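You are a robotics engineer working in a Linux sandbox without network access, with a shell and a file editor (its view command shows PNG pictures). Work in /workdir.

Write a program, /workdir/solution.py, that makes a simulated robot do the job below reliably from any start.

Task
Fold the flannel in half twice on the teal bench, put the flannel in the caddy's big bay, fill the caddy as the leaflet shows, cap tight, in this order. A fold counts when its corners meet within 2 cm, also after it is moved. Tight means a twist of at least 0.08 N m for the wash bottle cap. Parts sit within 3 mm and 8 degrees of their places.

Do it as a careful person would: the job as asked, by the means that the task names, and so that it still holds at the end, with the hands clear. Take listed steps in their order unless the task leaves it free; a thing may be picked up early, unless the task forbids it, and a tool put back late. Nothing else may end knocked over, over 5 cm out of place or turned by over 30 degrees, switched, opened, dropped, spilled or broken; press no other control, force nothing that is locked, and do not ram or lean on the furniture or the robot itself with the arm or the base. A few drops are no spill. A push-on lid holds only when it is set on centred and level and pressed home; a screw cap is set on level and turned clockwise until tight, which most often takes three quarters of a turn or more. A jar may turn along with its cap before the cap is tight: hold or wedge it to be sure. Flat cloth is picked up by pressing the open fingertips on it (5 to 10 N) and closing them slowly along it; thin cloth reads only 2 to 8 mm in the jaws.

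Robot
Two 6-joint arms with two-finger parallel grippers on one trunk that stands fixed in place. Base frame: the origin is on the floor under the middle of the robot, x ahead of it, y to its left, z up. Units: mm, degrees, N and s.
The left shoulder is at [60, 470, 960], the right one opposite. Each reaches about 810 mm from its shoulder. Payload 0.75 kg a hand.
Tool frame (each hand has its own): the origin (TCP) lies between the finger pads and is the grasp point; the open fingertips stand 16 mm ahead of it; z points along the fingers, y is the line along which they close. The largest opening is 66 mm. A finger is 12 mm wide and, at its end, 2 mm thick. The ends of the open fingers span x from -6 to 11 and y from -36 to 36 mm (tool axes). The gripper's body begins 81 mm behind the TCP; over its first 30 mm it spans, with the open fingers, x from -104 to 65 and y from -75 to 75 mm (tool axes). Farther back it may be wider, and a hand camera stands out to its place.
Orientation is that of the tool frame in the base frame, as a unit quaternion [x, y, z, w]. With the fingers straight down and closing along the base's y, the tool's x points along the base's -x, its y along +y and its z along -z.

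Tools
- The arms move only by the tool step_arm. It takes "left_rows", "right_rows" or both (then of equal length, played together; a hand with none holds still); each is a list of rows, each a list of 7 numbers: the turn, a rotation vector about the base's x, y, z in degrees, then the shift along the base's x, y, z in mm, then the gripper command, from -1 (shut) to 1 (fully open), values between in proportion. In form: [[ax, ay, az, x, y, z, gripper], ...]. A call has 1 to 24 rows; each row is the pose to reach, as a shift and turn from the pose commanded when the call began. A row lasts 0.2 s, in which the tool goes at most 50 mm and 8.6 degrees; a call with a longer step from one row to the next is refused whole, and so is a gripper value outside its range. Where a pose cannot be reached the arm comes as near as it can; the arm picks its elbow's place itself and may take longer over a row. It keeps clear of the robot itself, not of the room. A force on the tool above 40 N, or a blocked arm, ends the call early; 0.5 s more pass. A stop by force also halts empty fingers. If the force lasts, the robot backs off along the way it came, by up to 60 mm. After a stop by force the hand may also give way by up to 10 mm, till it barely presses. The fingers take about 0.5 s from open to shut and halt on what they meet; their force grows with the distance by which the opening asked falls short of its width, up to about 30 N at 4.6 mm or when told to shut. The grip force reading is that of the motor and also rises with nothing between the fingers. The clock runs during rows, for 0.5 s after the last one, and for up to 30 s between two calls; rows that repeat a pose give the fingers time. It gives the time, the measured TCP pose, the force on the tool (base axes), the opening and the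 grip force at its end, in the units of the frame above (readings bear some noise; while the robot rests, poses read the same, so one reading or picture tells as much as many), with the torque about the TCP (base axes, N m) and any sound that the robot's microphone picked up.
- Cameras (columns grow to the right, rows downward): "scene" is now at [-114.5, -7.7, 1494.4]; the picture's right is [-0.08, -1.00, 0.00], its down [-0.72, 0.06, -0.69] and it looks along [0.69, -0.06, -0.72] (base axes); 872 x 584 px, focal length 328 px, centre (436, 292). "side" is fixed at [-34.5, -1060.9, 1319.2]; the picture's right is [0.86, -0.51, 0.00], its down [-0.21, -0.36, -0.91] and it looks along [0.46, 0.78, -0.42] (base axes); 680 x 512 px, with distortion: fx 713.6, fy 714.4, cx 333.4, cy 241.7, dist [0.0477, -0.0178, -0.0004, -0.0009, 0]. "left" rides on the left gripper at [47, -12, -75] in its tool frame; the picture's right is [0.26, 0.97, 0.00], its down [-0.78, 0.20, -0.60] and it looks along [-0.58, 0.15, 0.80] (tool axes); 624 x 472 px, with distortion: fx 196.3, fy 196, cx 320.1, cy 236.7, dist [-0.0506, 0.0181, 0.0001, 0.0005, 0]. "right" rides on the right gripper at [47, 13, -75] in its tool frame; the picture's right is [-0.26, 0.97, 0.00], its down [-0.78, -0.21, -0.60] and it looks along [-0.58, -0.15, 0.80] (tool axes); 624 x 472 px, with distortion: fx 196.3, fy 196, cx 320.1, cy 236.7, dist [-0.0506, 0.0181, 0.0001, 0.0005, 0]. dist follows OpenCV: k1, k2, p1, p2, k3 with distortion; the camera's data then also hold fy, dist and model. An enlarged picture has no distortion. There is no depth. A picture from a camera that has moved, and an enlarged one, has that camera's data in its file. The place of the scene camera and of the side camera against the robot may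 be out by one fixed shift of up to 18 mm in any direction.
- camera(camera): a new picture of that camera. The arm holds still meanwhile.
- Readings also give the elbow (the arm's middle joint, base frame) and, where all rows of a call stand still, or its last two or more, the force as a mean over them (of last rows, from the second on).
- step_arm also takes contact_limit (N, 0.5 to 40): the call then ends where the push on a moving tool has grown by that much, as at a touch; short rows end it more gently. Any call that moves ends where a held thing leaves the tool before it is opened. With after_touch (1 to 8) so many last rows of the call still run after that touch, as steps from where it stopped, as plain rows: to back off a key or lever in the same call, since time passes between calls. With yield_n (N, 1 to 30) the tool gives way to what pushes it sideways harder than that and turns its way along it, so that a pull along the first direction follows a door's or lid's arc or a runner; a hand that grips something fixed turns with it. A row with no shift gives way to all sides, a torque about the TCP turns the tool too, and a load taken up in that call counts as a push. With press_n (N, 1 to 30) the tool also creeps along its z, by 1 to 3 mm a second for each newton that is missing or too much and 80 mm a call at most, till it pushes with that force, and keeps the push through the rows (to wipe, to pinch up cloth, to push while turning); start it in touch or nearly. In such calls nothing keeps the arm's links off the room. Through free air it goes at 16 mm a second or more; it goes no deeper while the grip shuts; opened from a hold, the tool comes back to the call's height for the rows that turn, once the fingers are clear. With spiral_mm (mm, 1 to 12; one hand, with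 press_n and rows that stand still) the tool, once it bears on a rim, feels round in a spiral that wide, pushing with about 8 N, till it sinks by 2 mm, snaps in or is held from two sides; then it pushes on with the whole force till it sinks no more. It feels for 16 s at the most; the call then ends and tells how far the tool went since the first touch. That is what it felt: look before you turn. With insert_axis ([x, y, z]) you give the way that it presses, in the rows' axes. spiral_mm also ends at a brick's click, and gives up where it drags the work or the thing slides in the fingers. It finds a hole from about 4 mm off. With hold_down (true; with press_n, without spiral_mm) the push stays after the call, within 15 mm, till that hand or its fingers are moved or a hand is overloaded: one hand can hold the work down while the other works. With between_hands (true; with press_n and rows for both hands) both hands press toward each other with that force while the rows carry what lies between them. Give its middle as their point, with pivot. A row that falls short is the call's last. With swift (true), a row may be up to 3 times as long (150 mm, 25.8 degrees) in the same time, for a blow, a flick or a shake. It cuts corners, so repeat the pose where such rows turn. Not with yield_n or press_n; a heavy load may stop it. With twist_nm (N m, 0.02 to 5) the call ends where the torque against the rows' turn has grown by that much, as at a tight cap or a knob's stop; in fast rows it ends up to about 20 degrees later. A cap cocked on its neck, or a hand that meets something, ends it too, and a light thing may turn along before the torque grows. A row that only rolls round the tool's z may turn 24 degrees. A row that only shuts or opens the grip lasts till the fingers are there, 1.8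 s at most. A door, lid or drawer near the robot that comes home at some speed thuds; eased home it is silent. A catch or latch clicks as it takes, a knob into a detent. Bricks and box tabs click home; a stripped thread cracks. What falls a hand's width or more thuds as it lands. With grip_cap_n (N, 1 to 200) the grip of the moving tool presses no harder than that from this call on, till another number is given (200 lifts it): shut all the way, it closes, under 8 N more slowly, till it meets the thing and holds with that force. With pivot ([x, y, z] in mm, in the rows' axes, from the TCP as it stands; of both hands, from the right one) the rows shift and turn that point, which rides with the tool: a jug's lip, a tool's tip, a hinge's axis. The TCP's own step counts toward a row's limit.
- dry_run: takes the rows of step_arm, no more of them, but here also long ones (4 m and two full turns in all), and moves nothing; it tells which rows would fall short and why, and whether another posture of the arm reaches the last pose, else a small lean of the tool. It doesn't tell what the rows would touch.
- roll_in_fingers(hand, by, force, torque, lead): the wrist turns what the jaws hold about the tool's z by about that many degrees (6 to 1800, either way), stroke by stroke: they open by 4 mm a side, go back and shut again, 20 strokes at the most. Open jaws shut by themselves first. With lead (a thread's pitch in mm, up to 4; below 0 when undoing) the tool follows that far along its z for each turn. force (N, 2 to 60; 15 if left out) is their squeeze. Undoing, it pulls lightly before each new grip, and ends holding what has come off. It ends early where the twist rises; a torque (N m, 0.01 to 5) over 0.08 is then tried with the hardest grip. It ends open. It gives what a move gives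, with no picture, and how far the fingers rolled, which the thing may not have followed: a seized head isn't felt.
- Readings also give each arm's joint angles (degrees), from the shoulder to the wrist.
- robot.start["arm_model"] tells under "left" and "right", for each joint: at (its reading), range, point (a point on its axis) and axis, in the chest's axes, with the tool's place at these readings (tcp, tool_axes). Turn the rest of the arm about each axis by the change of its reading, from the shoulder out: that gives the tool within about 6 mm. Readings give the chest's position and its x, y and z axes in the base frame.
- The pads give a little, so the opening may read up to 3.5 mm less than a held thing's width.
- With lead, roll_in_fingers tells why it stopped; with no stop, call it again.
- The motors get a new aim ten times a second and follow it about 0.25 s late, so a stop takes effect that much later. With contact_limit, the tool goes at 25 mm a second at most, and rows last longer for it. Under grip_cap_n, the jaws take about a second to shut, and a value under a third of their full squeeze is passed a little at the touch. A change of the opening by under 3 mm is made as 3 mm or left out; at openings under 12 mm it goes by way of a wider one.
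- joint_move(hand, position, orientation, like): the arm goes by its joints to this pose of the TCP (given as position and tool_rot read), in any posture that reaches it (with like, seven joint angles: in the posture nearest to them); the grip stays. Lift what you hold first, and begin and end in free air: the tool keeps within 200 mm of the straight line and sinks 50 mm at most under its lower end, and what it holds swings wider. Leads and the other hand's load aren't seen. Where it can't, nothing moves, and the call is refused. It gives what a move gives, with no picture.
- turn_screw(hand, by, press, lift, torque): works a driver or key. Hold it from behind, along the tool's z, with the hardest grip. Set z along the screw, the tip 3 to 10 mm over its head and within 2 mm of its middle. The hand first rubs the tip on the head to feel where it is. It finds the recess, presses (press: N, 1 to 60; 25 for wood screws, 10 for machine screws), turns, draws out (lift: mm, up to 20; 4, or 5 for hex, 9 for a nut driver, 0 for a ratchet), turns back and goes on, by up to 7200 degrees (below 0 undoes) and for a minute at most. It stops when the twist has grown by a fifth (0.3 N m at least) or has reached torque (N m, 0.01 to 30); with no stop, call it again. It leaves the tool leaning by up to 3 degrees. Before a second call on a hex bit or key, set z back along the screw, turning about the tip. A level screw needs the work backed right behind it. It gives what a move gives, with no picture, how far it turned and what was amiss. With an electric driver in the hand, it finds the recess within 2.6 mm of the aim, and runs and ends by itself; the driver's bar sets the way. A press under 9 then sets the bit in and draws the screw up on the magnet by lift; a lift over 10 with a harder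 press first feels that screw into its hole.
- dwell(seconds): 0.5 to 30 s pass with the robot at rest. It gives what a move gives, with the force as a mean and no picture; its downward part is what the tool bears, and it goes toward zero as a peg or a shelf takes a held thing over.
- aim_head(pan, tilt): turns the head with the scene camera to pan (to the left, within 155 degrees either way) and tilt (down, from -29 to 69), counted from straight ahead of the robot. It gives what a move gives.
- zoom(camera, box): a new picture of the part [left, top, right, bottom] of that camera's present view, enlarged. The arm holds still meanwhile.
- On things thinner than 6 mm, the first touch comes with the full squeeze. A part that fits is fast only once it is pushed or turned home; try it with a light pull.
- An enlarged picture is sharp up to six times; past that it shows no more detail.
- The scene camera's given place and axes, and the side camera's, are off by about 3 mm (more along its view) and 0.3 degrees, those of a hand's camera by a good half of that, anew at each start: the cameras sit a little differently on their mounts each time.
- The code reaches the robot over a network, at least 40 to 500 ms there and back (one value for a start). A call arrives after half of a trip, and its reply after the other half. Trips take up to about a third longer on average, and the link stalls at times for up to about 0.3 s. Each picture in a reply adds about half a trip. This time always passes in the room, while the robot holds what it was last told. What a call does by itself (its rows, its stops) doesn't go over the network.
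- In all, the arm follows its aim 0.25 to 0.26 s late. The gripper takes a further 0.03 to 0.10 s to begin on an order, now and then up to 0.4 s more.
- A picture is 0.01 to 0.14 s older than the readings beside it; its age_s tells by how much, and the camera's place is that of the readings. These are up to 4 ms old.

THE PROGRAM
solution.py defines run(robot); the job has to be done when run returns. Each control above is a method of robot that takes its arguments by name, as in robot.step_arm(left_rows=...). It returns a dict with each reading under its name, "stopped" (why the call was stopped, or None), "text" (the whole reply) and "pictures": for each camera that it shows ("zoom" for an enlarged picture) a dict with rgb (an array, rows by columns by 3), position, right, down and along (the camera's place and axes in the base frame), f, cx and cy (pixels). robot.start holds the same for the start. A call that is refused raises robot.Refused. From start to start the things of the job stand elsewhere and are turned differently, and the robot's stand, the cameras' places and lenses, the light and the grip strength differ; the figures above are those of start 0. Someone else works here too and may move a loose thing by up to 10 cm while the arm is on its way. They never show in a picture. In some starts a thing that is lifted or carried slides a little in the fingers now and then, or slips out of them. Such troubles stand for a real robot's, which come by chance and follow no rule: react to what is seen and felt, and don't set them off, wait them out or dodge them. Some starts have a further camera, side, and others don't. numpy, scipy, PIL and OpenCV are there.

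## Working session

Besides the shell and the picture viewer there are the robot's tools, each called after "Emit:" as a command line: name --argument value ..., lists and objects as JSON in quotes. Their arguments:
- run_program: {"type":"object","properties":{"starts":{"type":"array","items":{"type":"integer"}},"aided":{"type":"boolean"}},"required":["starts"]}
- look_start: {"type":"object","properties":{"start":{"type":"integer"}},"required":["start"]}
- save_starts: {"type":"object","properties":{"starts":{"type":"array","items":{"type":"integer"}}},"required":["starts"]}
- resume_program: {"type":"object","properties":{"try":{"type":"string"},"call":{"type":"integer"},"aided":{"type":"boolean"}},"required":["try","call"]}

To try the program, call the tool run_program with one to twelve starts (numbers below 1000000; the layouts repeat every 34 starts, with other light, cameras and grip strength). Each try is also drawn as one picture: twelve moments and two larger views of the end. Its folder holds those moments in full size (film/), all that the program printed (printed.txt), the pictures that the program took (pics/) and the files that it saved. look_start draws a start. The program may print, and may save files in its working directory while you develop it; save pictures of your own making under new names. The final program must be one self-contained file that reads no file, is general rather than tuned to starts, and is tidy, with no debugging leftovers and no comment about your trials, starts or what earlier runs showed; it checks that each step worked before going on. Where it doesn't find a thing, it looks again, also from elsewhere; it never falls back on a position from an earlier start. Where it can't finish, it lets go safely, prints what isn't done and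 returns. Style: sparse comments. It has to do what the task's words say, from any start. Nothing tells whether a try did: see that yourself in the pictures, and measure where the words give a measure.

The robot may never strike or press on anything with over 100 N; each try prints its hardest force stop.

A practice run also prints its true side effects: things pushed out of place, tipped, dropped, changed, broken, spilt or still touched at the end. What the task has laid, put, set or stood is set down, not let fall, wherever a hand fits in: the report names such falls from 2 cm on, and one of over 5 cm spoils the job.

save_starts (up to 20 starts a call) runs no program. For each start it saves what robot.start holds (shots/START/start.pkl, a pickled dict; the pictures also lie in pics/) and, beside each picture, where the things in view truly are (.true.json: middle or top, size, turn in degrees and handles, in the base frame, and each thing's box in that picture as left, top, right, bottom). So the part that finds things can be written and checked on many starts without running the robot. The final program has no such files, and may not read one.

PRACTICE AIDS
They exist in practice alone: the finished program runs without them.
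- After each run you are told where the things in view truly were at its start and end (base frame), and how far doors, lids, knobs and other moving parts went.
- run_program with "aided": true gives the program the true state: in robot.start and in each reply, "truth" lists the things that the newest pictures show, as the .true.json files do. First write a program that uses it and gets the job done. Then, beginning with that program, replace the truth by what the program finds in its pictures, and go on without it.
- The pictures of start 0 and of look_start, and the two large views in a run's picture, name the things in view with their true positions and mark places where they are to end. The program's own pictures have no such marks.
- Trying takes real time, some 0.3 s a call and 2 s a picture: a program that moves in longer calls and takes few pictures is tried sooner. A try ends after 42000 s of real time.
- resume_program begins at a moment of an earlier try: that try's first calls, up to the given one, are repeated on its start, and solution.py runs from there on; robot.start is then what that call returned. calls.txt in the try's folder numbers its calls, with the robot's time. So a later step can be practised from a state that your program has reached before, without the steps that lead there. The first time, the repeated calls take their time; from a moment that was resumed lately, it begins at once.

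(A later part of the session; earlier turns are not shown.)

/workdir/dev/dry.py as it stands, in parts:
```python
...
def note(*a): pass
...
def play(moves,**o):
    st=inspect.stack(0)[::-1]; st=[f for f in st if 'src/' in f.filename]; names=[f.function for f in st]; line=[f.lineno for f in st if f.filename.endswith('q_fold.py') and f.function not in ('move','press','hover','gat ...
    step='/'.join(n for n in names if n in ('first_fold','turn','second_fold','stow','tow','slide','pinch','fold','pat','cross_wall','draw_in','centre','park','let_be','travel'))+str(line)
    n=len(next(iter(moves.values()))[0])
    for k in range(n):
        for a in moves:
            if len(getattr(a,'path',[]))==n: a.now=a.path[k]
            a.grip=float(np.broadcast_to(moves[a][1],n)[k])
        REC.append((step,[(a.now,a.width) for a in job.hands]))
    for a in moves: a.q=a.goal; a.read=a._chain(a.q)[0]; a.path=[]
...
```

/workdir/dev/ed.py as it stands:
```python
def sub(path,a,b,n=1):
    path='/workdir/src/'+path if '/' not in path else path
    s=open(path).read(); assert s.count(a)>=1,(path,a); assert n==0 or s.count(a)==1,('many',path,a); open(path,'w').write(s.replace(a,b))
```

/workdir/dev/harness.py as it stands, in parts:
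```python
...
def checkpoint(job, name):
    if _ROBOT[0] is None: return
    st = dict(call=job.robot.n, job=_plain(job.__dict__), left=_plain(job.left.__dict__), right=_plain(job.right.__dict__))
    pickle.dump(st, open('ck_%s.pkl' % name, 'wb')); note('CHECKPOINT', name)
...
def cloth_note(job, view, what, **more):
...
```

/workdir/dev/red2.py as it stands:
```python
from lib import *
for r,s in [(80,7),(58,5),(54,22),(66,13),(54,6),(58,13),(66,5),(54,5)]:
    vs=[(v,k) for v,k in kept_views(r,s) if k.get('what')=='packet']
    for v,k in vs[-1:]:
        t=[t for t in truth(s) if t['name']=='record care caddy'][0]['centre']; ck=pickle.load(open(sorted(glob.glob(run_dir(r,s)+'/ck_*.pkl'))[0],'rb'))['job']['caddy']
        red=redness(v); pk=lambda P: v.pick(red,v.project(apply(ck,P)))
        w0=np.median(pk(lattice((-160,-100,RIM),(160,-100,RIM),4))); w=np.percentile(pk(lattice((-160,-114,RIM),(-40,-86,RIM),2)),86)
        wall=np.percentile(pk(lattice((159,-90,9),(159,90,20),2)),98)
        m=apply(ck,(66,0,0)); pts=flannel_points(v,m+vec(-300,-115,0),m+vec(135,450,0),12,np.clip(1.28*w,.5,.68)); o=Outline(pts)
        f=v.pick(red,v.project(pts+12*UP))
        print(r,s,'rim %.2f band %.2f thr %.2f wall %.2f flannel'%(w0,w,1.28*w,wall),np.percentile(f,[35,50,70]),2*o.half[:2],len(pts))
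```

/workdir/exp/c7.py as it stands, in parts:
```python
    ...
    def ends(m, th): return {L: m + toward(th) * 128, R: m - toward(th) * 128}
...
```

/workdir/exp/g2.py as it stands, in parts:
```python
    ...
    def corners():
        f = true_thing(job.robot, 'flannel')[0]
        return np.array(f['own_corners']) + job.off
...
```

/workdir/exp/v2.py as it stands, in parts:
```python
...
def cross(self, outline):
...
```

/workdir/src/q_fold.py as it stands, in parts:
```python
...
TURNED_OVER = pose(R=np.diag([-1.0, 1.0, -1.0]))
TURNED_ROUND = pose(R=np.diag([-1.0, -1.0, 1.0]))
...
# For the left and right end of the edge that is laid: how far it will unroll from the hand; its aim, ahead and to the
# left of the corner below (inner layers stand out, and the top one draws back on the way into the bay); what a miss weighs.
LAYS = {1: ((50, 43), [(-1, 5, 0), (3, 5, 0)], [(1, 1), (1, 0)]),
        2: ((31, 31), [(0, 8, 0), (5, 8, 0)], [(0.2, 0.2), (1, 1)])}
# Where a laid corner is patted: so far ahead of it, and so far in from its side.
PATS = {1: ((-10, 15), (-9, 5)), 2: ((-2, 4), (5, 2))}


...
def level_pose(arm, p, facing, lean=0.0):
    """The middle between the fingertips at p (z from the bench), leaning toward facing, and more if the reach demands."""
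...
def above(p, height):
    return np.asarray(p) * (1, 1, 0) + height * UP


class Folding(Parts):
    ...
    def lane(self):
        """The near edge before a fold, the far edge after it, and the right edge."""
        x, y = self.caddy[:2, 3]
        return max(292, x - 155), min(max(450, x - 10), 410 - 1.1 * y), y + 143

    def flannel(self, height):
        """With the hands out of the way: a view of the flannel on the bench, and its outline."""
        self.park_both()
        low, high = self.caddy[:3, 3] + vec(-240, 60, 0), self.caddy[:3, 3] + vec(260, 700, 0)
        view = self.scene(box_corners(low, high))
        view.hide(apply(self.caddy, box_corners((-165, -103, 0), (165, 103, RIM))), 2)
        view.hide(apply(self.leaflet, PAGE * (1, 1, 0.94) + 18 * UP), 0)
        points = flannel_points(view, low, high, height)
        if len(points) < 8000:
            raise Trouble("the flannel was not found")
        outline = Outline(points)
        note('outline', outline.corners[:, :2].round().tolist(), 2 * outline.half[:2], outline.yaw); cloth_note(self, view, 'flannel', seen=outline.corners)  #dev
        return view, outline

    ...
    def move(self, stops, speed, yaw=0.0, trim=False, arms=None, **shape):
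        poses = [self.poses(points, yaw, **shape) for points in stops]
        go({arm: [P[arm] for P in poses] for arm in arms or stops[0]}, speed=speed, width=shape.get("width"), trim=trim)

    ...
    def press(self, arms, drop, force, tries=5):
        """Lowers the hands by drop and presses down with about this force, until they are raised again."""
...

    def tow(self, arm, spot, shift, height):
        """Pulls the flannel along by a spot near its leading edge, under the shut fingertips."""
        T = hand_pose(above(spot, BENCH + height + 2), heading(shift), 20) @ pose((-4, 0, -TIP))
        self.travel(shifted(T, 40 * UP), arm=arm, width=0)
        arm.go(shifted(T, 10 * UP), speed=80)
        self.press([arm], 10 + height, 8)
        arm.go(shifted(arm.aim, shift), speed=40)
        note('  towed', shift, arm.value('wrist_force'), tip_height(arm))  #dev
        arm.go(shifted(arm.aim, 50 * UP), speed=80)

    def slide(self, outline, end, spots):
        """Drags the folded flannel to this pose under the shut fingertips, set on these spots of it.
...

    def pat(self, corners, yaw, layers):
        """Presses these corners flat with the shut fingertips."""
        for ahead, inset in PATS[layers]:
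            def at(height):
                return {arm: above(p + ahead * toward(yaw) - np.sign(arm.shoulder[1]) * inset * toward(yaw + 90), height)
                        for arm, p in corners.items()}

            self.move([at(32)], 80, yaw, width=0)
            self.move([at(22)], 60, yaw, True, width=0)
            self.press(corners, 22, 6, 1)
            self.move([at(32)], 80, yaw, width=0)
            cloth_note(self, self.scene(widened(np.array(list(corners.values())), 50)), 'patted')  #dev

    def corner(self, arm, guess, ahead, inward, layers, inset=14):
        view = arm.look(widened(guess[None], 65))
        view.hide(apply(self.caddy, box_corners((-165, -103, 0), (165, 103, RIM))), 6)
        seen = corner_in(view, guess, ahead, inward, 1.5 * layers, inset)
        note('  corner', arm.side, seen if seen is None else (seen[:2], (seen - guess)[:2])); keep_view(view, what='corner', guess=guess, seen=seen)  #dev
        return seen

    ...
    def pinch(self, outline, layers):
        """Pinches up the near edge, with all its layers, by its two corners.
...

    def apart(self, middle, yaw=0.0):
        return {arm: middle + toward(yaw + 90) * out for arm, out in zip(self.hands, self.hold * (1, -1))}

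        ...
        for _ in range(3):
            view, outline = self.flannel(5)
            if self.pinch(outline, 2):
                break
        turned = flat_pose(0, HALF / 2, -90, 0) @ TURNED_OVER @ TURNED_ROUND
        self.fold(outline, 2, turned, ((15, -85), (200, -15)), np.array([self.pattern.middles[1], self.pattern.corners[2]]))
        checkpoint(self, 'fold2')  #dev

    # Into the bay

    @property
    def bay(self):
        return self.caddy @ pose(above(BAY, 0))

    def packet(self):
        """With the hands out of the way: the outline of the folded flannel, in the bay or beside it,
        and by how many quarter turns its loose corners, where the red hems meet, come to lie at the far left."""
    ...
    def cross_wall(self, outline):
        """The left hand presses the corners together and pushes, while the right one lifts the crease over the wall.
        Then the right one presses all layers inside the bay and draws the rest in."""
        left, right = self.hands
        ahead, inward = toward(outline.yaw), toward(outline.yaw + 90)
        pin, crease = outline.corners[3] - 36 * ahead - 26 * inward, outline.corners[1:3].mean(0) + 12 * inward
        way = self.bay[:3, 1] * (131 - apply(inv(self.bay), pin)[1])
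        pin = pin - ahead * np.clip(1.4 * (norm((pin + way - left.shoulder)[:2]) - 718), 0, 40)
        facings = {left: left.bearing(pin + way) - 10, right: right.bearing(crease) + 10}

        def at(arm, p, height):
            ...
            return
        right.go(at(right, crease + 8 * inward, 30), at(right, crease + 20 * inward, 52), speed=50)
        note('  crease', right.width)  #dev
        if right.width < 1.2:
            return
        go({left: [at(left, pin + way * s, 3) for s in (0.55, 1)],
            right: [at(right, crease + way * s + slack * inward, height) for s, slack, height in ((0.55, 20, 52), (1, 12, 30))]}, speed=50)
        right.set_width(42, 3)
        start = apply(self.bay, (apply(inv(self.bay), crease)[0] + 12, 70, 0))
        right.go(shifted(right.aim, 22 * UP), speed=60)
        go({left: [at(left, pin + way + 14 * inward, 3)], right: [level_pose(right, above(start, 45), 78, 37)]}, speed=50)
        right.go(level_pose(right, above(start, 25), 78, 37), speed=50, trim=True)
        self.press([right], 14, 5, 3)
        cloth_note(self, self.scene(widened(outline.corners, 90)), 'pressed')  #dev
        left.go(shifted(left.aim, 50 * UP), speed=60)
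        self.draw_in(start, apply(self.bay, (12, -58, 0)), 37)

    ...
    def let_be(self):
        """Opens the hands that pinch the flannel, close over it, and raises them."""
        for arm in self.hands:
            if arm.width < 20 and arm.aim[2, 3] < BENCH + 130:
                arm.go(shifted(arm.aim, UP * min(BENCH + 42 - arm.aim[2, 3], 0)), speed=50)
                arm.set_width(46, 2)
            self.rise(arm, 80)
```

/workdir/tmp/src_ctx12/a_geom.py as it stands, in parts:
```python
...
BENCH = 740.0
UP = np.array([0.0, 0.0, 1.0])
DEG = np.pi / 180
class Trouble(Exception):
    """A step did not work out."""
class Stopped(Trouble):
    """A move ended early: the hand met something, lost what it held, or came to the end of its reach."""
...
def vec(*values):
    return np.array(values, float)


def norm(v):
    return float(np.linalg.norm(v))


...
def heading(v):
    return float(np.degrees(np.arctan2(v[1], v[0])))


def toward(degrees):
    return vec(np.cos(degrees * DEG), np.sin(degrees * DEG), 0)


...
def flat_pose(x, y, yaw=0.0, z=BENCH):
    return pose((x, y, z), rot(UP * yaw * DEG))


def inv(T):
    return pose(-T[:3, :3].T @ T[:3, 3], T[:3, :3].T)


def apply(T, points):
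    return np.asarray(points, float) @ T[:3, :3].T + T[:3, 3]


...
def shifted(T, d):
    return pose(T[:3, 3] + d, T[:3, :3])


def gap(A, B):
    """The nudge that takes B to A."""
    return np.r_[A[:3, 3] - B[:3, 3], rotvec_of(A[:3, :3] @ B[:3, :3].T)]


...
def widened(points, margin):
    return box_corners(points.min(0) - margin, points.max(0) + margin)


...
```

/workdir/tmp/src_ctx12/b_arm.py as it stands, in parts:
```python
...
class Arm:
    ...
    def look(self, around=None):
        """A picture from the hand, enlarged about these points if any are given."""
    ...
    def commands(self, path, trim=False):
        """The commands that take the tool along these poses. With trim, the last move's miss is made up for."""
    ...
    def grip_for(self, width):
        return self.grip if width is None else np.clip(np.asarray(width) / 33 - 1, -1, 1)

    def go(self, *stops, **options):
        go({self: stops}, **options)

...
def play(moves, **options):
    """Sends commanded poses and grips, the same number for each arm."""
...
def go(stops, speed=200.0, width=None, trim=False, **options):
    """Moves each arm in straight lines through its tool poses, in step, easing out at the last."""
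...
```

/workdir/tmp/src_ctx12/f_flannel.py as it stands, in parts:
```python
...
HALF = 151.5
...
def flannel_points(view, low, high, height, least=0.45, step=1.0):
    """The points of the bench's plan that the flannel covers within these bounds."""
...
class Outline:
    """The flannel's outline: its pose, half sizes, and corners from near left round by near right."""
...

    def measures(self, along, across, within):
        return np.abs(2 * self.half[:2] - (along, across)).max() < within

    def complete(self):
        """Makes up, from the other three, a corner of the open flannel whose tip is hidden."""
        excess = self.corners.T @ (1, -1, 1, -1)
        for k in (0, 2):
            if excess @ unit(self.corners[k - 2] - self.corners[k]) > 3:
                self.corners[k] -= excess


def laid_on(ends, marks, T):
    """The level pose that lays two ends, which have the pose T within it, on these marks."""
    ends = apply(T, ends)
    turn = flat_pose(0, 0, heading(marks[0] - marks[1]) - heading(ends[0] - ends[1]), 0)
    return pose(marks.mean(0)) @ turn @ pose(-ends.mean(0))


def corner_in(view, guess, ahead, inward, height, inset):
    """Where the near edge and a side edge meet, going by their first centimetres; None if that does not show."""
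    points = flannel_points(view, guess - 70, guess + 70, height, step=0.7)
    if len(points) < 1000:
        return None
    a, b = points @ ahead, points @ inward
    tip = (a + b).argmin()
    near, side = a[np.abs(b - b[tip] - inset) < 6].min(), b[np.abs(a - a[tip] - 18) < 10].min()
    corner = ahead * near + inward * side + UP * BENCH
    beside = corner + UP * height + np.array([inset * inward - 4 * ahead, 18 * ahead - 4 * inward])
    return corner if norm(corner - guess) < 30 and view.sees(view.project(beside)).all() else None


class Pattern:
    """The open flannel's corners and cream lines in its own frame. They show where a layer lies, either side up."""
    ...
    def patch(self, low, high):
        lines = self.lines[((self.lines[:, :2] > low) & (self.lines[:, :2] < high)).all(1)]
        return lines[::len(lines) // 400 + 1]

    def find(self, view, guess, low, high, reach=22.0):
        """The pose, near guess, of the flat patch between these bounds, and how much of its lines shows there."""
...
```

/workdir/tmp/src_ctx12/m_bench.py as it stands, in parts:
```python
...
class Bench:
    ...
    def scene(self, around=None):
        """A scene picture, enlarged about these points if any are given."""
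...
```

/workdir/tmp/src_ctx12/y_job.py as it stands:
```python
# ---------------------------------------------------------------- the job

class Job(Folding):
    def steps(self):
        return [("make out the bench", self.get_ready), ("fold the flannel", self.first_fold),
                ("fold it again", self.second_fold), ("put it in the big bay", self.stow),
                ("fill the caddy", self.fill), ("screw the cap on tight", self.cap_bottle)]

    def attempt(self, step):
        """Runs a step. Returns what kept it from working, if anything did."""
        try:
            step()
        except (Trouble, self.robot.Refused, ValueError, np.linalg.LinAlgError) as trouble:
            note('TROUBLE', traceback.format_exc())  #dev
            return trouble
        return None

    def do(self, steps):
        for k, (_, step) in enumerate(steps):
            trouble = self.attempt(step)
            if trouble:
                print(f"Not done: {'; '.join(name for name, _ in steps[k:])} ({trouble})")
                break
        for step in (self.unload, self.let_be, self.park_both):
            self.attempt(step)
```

```bash
cd /workdir/dev
python3 - <<'E'
from ed import sub
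F='q_fold.py'
sub(F,'''# left of the corner below (inner layers stand out, and the top one draws back on the way into the bay); what a miss weighs.''',
'''# left of the corner below (the inner layers come to stand out); what a miss weighs.''')
sub(F,'''[(0, 8, 0), (5, 8, 0)], [(0.2, 0.2), (1, 1)])}
# Where a laid corner is patted: so far ahead of it, and so far in from its side.
PATS = {1: ((-10, 15), (-9, 5)), 2: ((-2, 4), (5, 2))}
''','''[(0, 3, 0), (-4, 3, 0)], [(0.2, 0.2), (1, 1)])}
''')
s=open('../src/'+F).read()
a=s.index("    def pat(self"); b=s.index("    def corner(self")
s=s[:a]+s[b:]
a=s.index("    def apart(self"); b=s.index("    # Into the bay")
s=s[:a]+'''    def apart(self, middle, yaw=0.0, lifts=(0, 0)):
        return {arm: middle + toward(yaw + 90) * out + UP * lift for arm, out, lift in zip(self.hands, self.hold * (1, -1), lifts)}

    def far_corners(self, marks, doubts, layers):
        """Corrects the marks of the far corners that lie on the bench, each by no more than its doubt, which then shrinks."""
        for k, (arm, way) in enumerate(zip(self.hands, (-90, 90))):
            seen = self.corner(arm, marks[k], toward(180), toward(way), layers, within=doubts[k])
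            if seen is not None:
                marks[k], doubts[k] = (marks[k] + seen) / 2 if doubts[k] < 10 else seen, 8

    def draw_back(self, outline, layers, corners):
        """Draws the held flannel into the lane. Returns the marks of its far corners, and their doubts."""
        _, far, edge = self.lane
        track, cramp, lifts = edge + outline.half[1] - 3, max(450 - far, 0), np.zeros(2)
        for _ in range(2):
            self.move([self.apart(vec(far - back + cramp, track, height + cramp), lifts=lifts)
                       for back, height in ((190, 85), (232, 100))], 90)
            self.move([self.apart(vec(far - 130, track, 92))], 80)
            marks, doubts = above(corners + (far - HALF, track, 0), BENCH), [55, 55]
            self.far_corners(marks, doubts, layers)
            lifts = np.clip(marks[:, 0] - far, 0, 35)
            if lifts.max() < 12:
                break
        return marks, doubts

    def laid_ends(self, marks, layers, turned, patch, ends):
        """Where the ends of the held edge will lie once it unrolls: roughly by the crease, then finely by the pattern."""
        middle, frame = marks.mean(0), flat_pose(*marks.mean(0)[:2], heading(marks[0] - marks[1]) - 90)
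        view = self.scene(widened(np.r_[marks, marks - (HALF + 10, 0, 0)], 30))
        local = apply(inv(frame), flannel_points(view, middle - (220, 170, 0), middle + (0, 170, 0), 7))
        crease = np.median([local[np.abs(local[:, 1] - y) < 6, 0].min(initial=0) for y in (-40, 0, 40)])
        if not -190 < crease < -100:
            raise Stopped("the flannel did not follow the hands")
        guess = laid_on(ends, marks + UP * 5 * layers + frame[:3, 0] * (2 * crease + 288), turned) @ turned
        T, score = self.pattern.find(view, guess, *patch)
        note('  crease', crease, score, gap(T, guess)[:2]); cloth_note(self, view, 'over', marks=marks, ends=apply(T, ends), lines=apply(T, self.pattern.patch(*patch)))  #dev
        return apply(T if score > 0.45 else guess, ends)

    def fold(self, outline, layers, turned, patch, ends):
        """Lays the held edge on the far one, and anew while it misses. turned: the pose of the pattern on the turned
        part if all were exact; patch: the bounds of a piece that will lie flat; ends: the two ends of the held edge."""
        (bites, spare, weights), low = map(np.array, LAYS[layers]), 7 + 4 * layers
        marks, doubts = self.draw_back(outline, layers, apply(turned, ends))
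        yaw = heading(marks[0] - marks[1]) - 90
        ahead, points = toward(yaw), self.apart(above((marks + spare).mean(0), low), yaw)
        points = {arm: points[arm] - ahead * bite for arm, bite in zip(self.hands, bites)}

        def arc(*stops):
            return [{arm: above(p - ahead * back, height) for arm, p in points.items()} for back, height in stops]

        for left in (4, 3, 2, 1, 0):
            self.move(arc((45, 80), (17, 52), (4, 28), (0, low)), 70, yaw)
            self.far_corners(marks, doubts, layers)
            at = self.laid_ends(marks, layers, turned, patch, ends)
            hinge, misses = at.mean(0) - ahead * HALF, (marks + spare - at)[:, :2] * weights
            ways = (np.stack([np.tile(ahead, (2, 1)), np.cross(UP, at - hinge)], -1)[:, :2] * weights[..., None]).reshape(4, 2)
            slip, turn = np.linalg.lstsq(ways, misses.ravel(), rcond=None)[0]
            note('  over', (marks + spare - at)[:, :2].round(1).tolist(), slip, turn / DEG)  #dev
            if not left or np.abs(ways @ (slip, turn)).max() < (2.8 if left > 1 else 4):
                break
            self.move(arc((25, 50), (70, 88)), 80, yaw)
            points = {arm: p + ahead * slip * 1.15 + np.cross(UP, p - hinge) * turn * 0.8 for arm, p in points.items()}
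        checkpoint(self, 'over%d' % layers)  #dev
        self.unroll(points, at, yaw, 3 + 3 * layers)
        cloth_note(self, self.scene(widened(marks, 30)), 'unrolled')  #dev

    def unroll(self, points, ends, yaw, height):
        """Opens the jaws forward from where the nearer fingers are, so that the edge unrolls, and strokes it out to its ends."""
        widths, ahead = vec(12, 22, 34, 50), toward(yaw)
        poses = [self.poses(points, yaw, width=width) for width in widths]
        play({arm: (arm.commands([P[arm] for P in poses]), arm.grip_for(widths)) for arm in self.hands})
        points = {arm: above(points[arm] + ahead * ((end - points[arm]) @ ahead - 8), height) for arm, end in zip(self.hands, ends)}
        self.move([points], 50, yaw, width=44, dip=8)
        self.press(self.hands, 5, 4, 2)
        self.move([{arm: above(p, 35) for arm, p in points.items()}], 80, yaw, width=44, dip=8)

    def first_fold(self, outline):
        """Tows the open flannel if its near corners are cramped or far to reach, or else folds it."""
        lack = max(self.left.error[6] + 265, self.caddy[0, 3] - 195) - outline.corners[:2, 0].min()
        beyond = min(norm((outline.corners[1] - self.right.shoulder)[:2]) - 625, outline.corners[1:3, 1].min() - self.caddy[1, 3] - 125)
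        if lack > 0:
            self.tow(self.left, apply(outline.T, (125, np.clip(12 * outline.yaw, -50, 110), 0)), toward(0) * (lack + 12))
        elif beyond > 18:
            self.tow(self.left, apply(outline.T, (-30, -130, 0)), toward(-90) * beyond)
        elif self.pinch(outline, 1):
            self.fold(outline, 1, TURNED_OVER, ((-85, -200), (-15, 200)), self.pattern.corners[:2])
            checkpoint(self, 'fold1')  #dev

    def second_fold(self, outline):
        """Turns the halved flannel lengthwise into the lane, with its crease to the left, or else folds it again."""
        near, _, edge = self.lane
        crosswise = outline.half[0] < outline.half[1]
        if crosswise or abs(outline.yaw) > 15 or norm(outline.corners[:2].mean(0)[:2] - (near, edge + HALF / 2)) > 35:
            spots = apply(flat_pose(0, 0, 90 * crosswise, 0), [(110, 52, 0), (-130, -55, 0)])
            self.slide(outline, flat_pose(near + HALF, edge + HALF / 2, -4 - 90 * crosswise), dict(zip(self.hands, spots)))
            checkpoint(self, 'turned')  #dev
        elif self.pinch(outline, 2):
            turned = flat_pose(0, HALF / 2, -90, 0) @ TURNED_OVER @ TURNED_ROUND
            self.fold(outline, 2, turned, ((15, -85), (200, -15)), np.array([self.pattern.middles[1], self.pattern.corners[2]]))
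            checkpoint(self, 'fold2')  #dev

    def fold_twice(self):
        """Looks at the flannel before each step, and goes by the size that it has."""
        for _ in range(14):
            view, outline = self.flannel()
            try:
                if outline.measures(HALF, HALF, 28):
                    return
                if outline.measures(2 * HALF + 8, 2 * HALF + 8, 22):
                    outline.complete()
                    self.pattern = self.pattern or Pattern(view, outline)
                    self.first_fold(outline)
                elif self.pattern and outline.measures(HALF, 2 * HALF, 32):
                    self.second_fold(outline)
                else:
                    raise Trouble("the flannel does not lie flat and square")
            except Stopped as stop:
                note('STOPPED', stop)  #dev
                self.let_be()
        raise Trouble("the flannel could not be taken by its corners")

'''+s[b:]
open('../src/'+F,'w').write(s)
sub(F,'''    def flannel(self, height):''','''    def flannel(self):''')
sub(F,'''flannel_points(view, low, high, height)
        if len(points) < 8000:
            raise Trouble("the flannel was not found")
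        outline = Outline(points)
''','''flannel_points(view, low, high, 2)
        if len(points) < 8000:
            raise Trouble("the flannel was not found")
        outline = Outline(points if len(points) > 70000 else flannel_points(view, low, high, 5))
''')
sub(F,'''    def tow(self, arm, spot, shift, height):''','''    def tow(self, arm, spot, shift):''')
sub(F,"above(spot, BENCH + height + 2)","above(spot, BENCH + 2)")
sub(F,"self.press([arm], 10 + height, 8)","self.press([arm], 10, 8)")
sub(F,'''layers, inset=14):
        view = arm.look(widened(guess[None], 65))''','''layers, inset=14, within=30):
        view = arm.look(widened(guess[None], 35 + max(within, 30)))''')
sub(F,"corner_in(view, guess, ahead, inward, 1.5 * layers, inset)","corner_in(view, guess, ahead, inward, 1.5 * layers, inset, within)")
sub('f_flannel.py',"def corner_in(view, guess, ahead, inward, height, inset):","def corner_in(view, guess, ahead, inward, height, inset, within):")
sub('f_flannel.py',"    points = flannel_points(view, guess - 70, guess + 70, height, step=0.7)","    span = 40 + max(within, 30)\n    points = flannel_points(view, guess - span, guess + span, height, step=0.7)")
sub('f_flannel.py',"norm(corner - guess) < 30 and","norm(corner - guess) < within and")
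sub('f_flannel.py','''    def measures(self, along, across, within):
        return np.abs(2 * self.half[:2] - (along, across)).max() < within''','''    def measures(self, short, long, within):
        return np.abs(2 * np.sort(self.half[:2]) - (short, long)).max() < within''')
sub(F,'''        start = apply(self.bay, (apply(inv(self.bay), crease)[0] + 12, 70, 0))
        right.go(shifted(right.aim, 22 * UP), speed=60)
        go({left: [at(left, pin + way + 14 * inward, 3)], right: [level_pose(right, above(start, 45), 78, 37)]}, speed=50)
        right.go(level_pose(right, above(start, 25), 78, 37), speed=50, trim=True)
        self.press([right], 14, 5, 3)
''','''        start = apply(self.bay, (apply(inv(self.bay), crease)[0] + 12, 79, 0))
        landing = [level_pose(right, above(start - back * self.bay[:3, 1], height), 78, 37) for back, height in ((27, 45), (27, 34), (0, 14))]
        right.go(shifted(right.aim, 22 * UP), speed=60)
        go({left: [at(left, pin + way + 17 * inward, 3)], right: landing[:1]}, speed=50)
        checkpoint(self, 'draped')  #dev
        right.go(landing[1], speed=50, trim=True)
        right.go(landing[2], speed=30)
        self.press([right], 3, 6, 3)
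''')
sub(F,'''        Then the right one presses all layers inside the bay and draws the rest in."""''','''        Then the right one strokes back the top layer, which has run ahead, presses on all layers and draws them in."""''')
sub('y_job.py','''("fold the flannel", self.first_fold),
                ("fold it again", self.second_fold), ("put it in the big bay", self.stow),
                ("fill the caddy", self.fill), ("screw the cap on tight", self.cap_bottle)]''','''("fold the flannel twice", self.fold_twice),
                ("put it in the big bay", self.stow), ("fill the caddy", self.fill), ("screw the cap on tight", self.cap_bottle)]''')
E
cat ../exp/f8.py ../exp/all.py; grep -n "class Stopped" -B3 -A3 ../src/*.py
sed -i 's/pickle.load(open(sorted(glob.glob(run_dir(r,s)+.\/ck_\*.pkl.))\[0\],.rb.))\[.job.\]\[.caddy.\]/pickle.load(open(sorted(glob.glob(run_dir(r,s)+"\/ck_*.pkl"),key=os.path.getmtime)[-1],"rb"))["job"]["caddy"]/; s/o=Outline(pts)/o=Outline(pts) if len(pts) else None/; s/    f=v.pick/    if o is None: print(r,s,"none",w0,w); continue\n        f=v.pick/' red2.py; python3 red2.py
```

```text
def experiment(job):
    steps = job.steps()
    job.do(steps[job.caddy is not None:4])
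def experiment(job):
    job.do(job.steps()[job.caddy is not None:])
    job.packet()
../src/a_geom.py-13-    """A step did not work out."""
../src/a_geom.py-14-
../src/a_geom.py-15-
../src/a_geom.py:16:class Stopped(Trouble):
../src/a_geom.py-17-    """A move ended early: the hand met something, lost what it held, or came to the end of its reach."""
../src/a_geom.py-18-
../src/a_geom.py-19-
80 7 none 0.5004578 0.48654833
58 5 rim 0.50 band 0.46 thr 0.58 wall 0.63 flannel [0.62 0.64 0.65] [ 27. 103.] 2043
54 22 rim 0.50 band 0.49 thr 0.63 wall 0.63 flannel [0.69 0.7  0.72] [156.26 157.24] 19656
66 13 none 0.49934867 0.48596862
54 6 rim 0.50 band 0.50 thr 0.64 wall 0.62 flannel [0.7  0.71 0.72] [157.57 157.38] 19409
58 13 rim 0.50 band 0.48 thr 0.62 wall 0.62 flannel [0.66 0.67 0.69] [11. 22.] 187
66 5 none 0.50962645 0.48795876
54 5 rim 0.50 band 0.49 thr 0.62 wall 0.63 flannel [0.69 0.71 0.72] [151.86 156.97] 18098
```

```bash
cd /workdir; ls; wc -l src/*; cat exp/f8.py exp/all.py
```

```text
build.py
dev
exp
mont.py
pics
runs
shots
show.py
solution.py
src
start0
tmp
tools_m.py
   239 src/a_geom.py
   322 src/b_arm.py
   224 src/c_fit.py
   181 src/d_shapes.py
    79 src/e_room.py
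   110 src/f_flannel.py
   109 src/m_bench.py
   413 src/p_parts.py
   428 src/q_fold.py
    24 src/y_job.py
     3 src/z_main.py
  2132 total
def experiment(job):
    steps = job.steps()
    job.do(steps[job.caddy is not None:4])
def experiment(job):
    job.do(job.steps()[job.caddy is not None:])
    job.packet()
```

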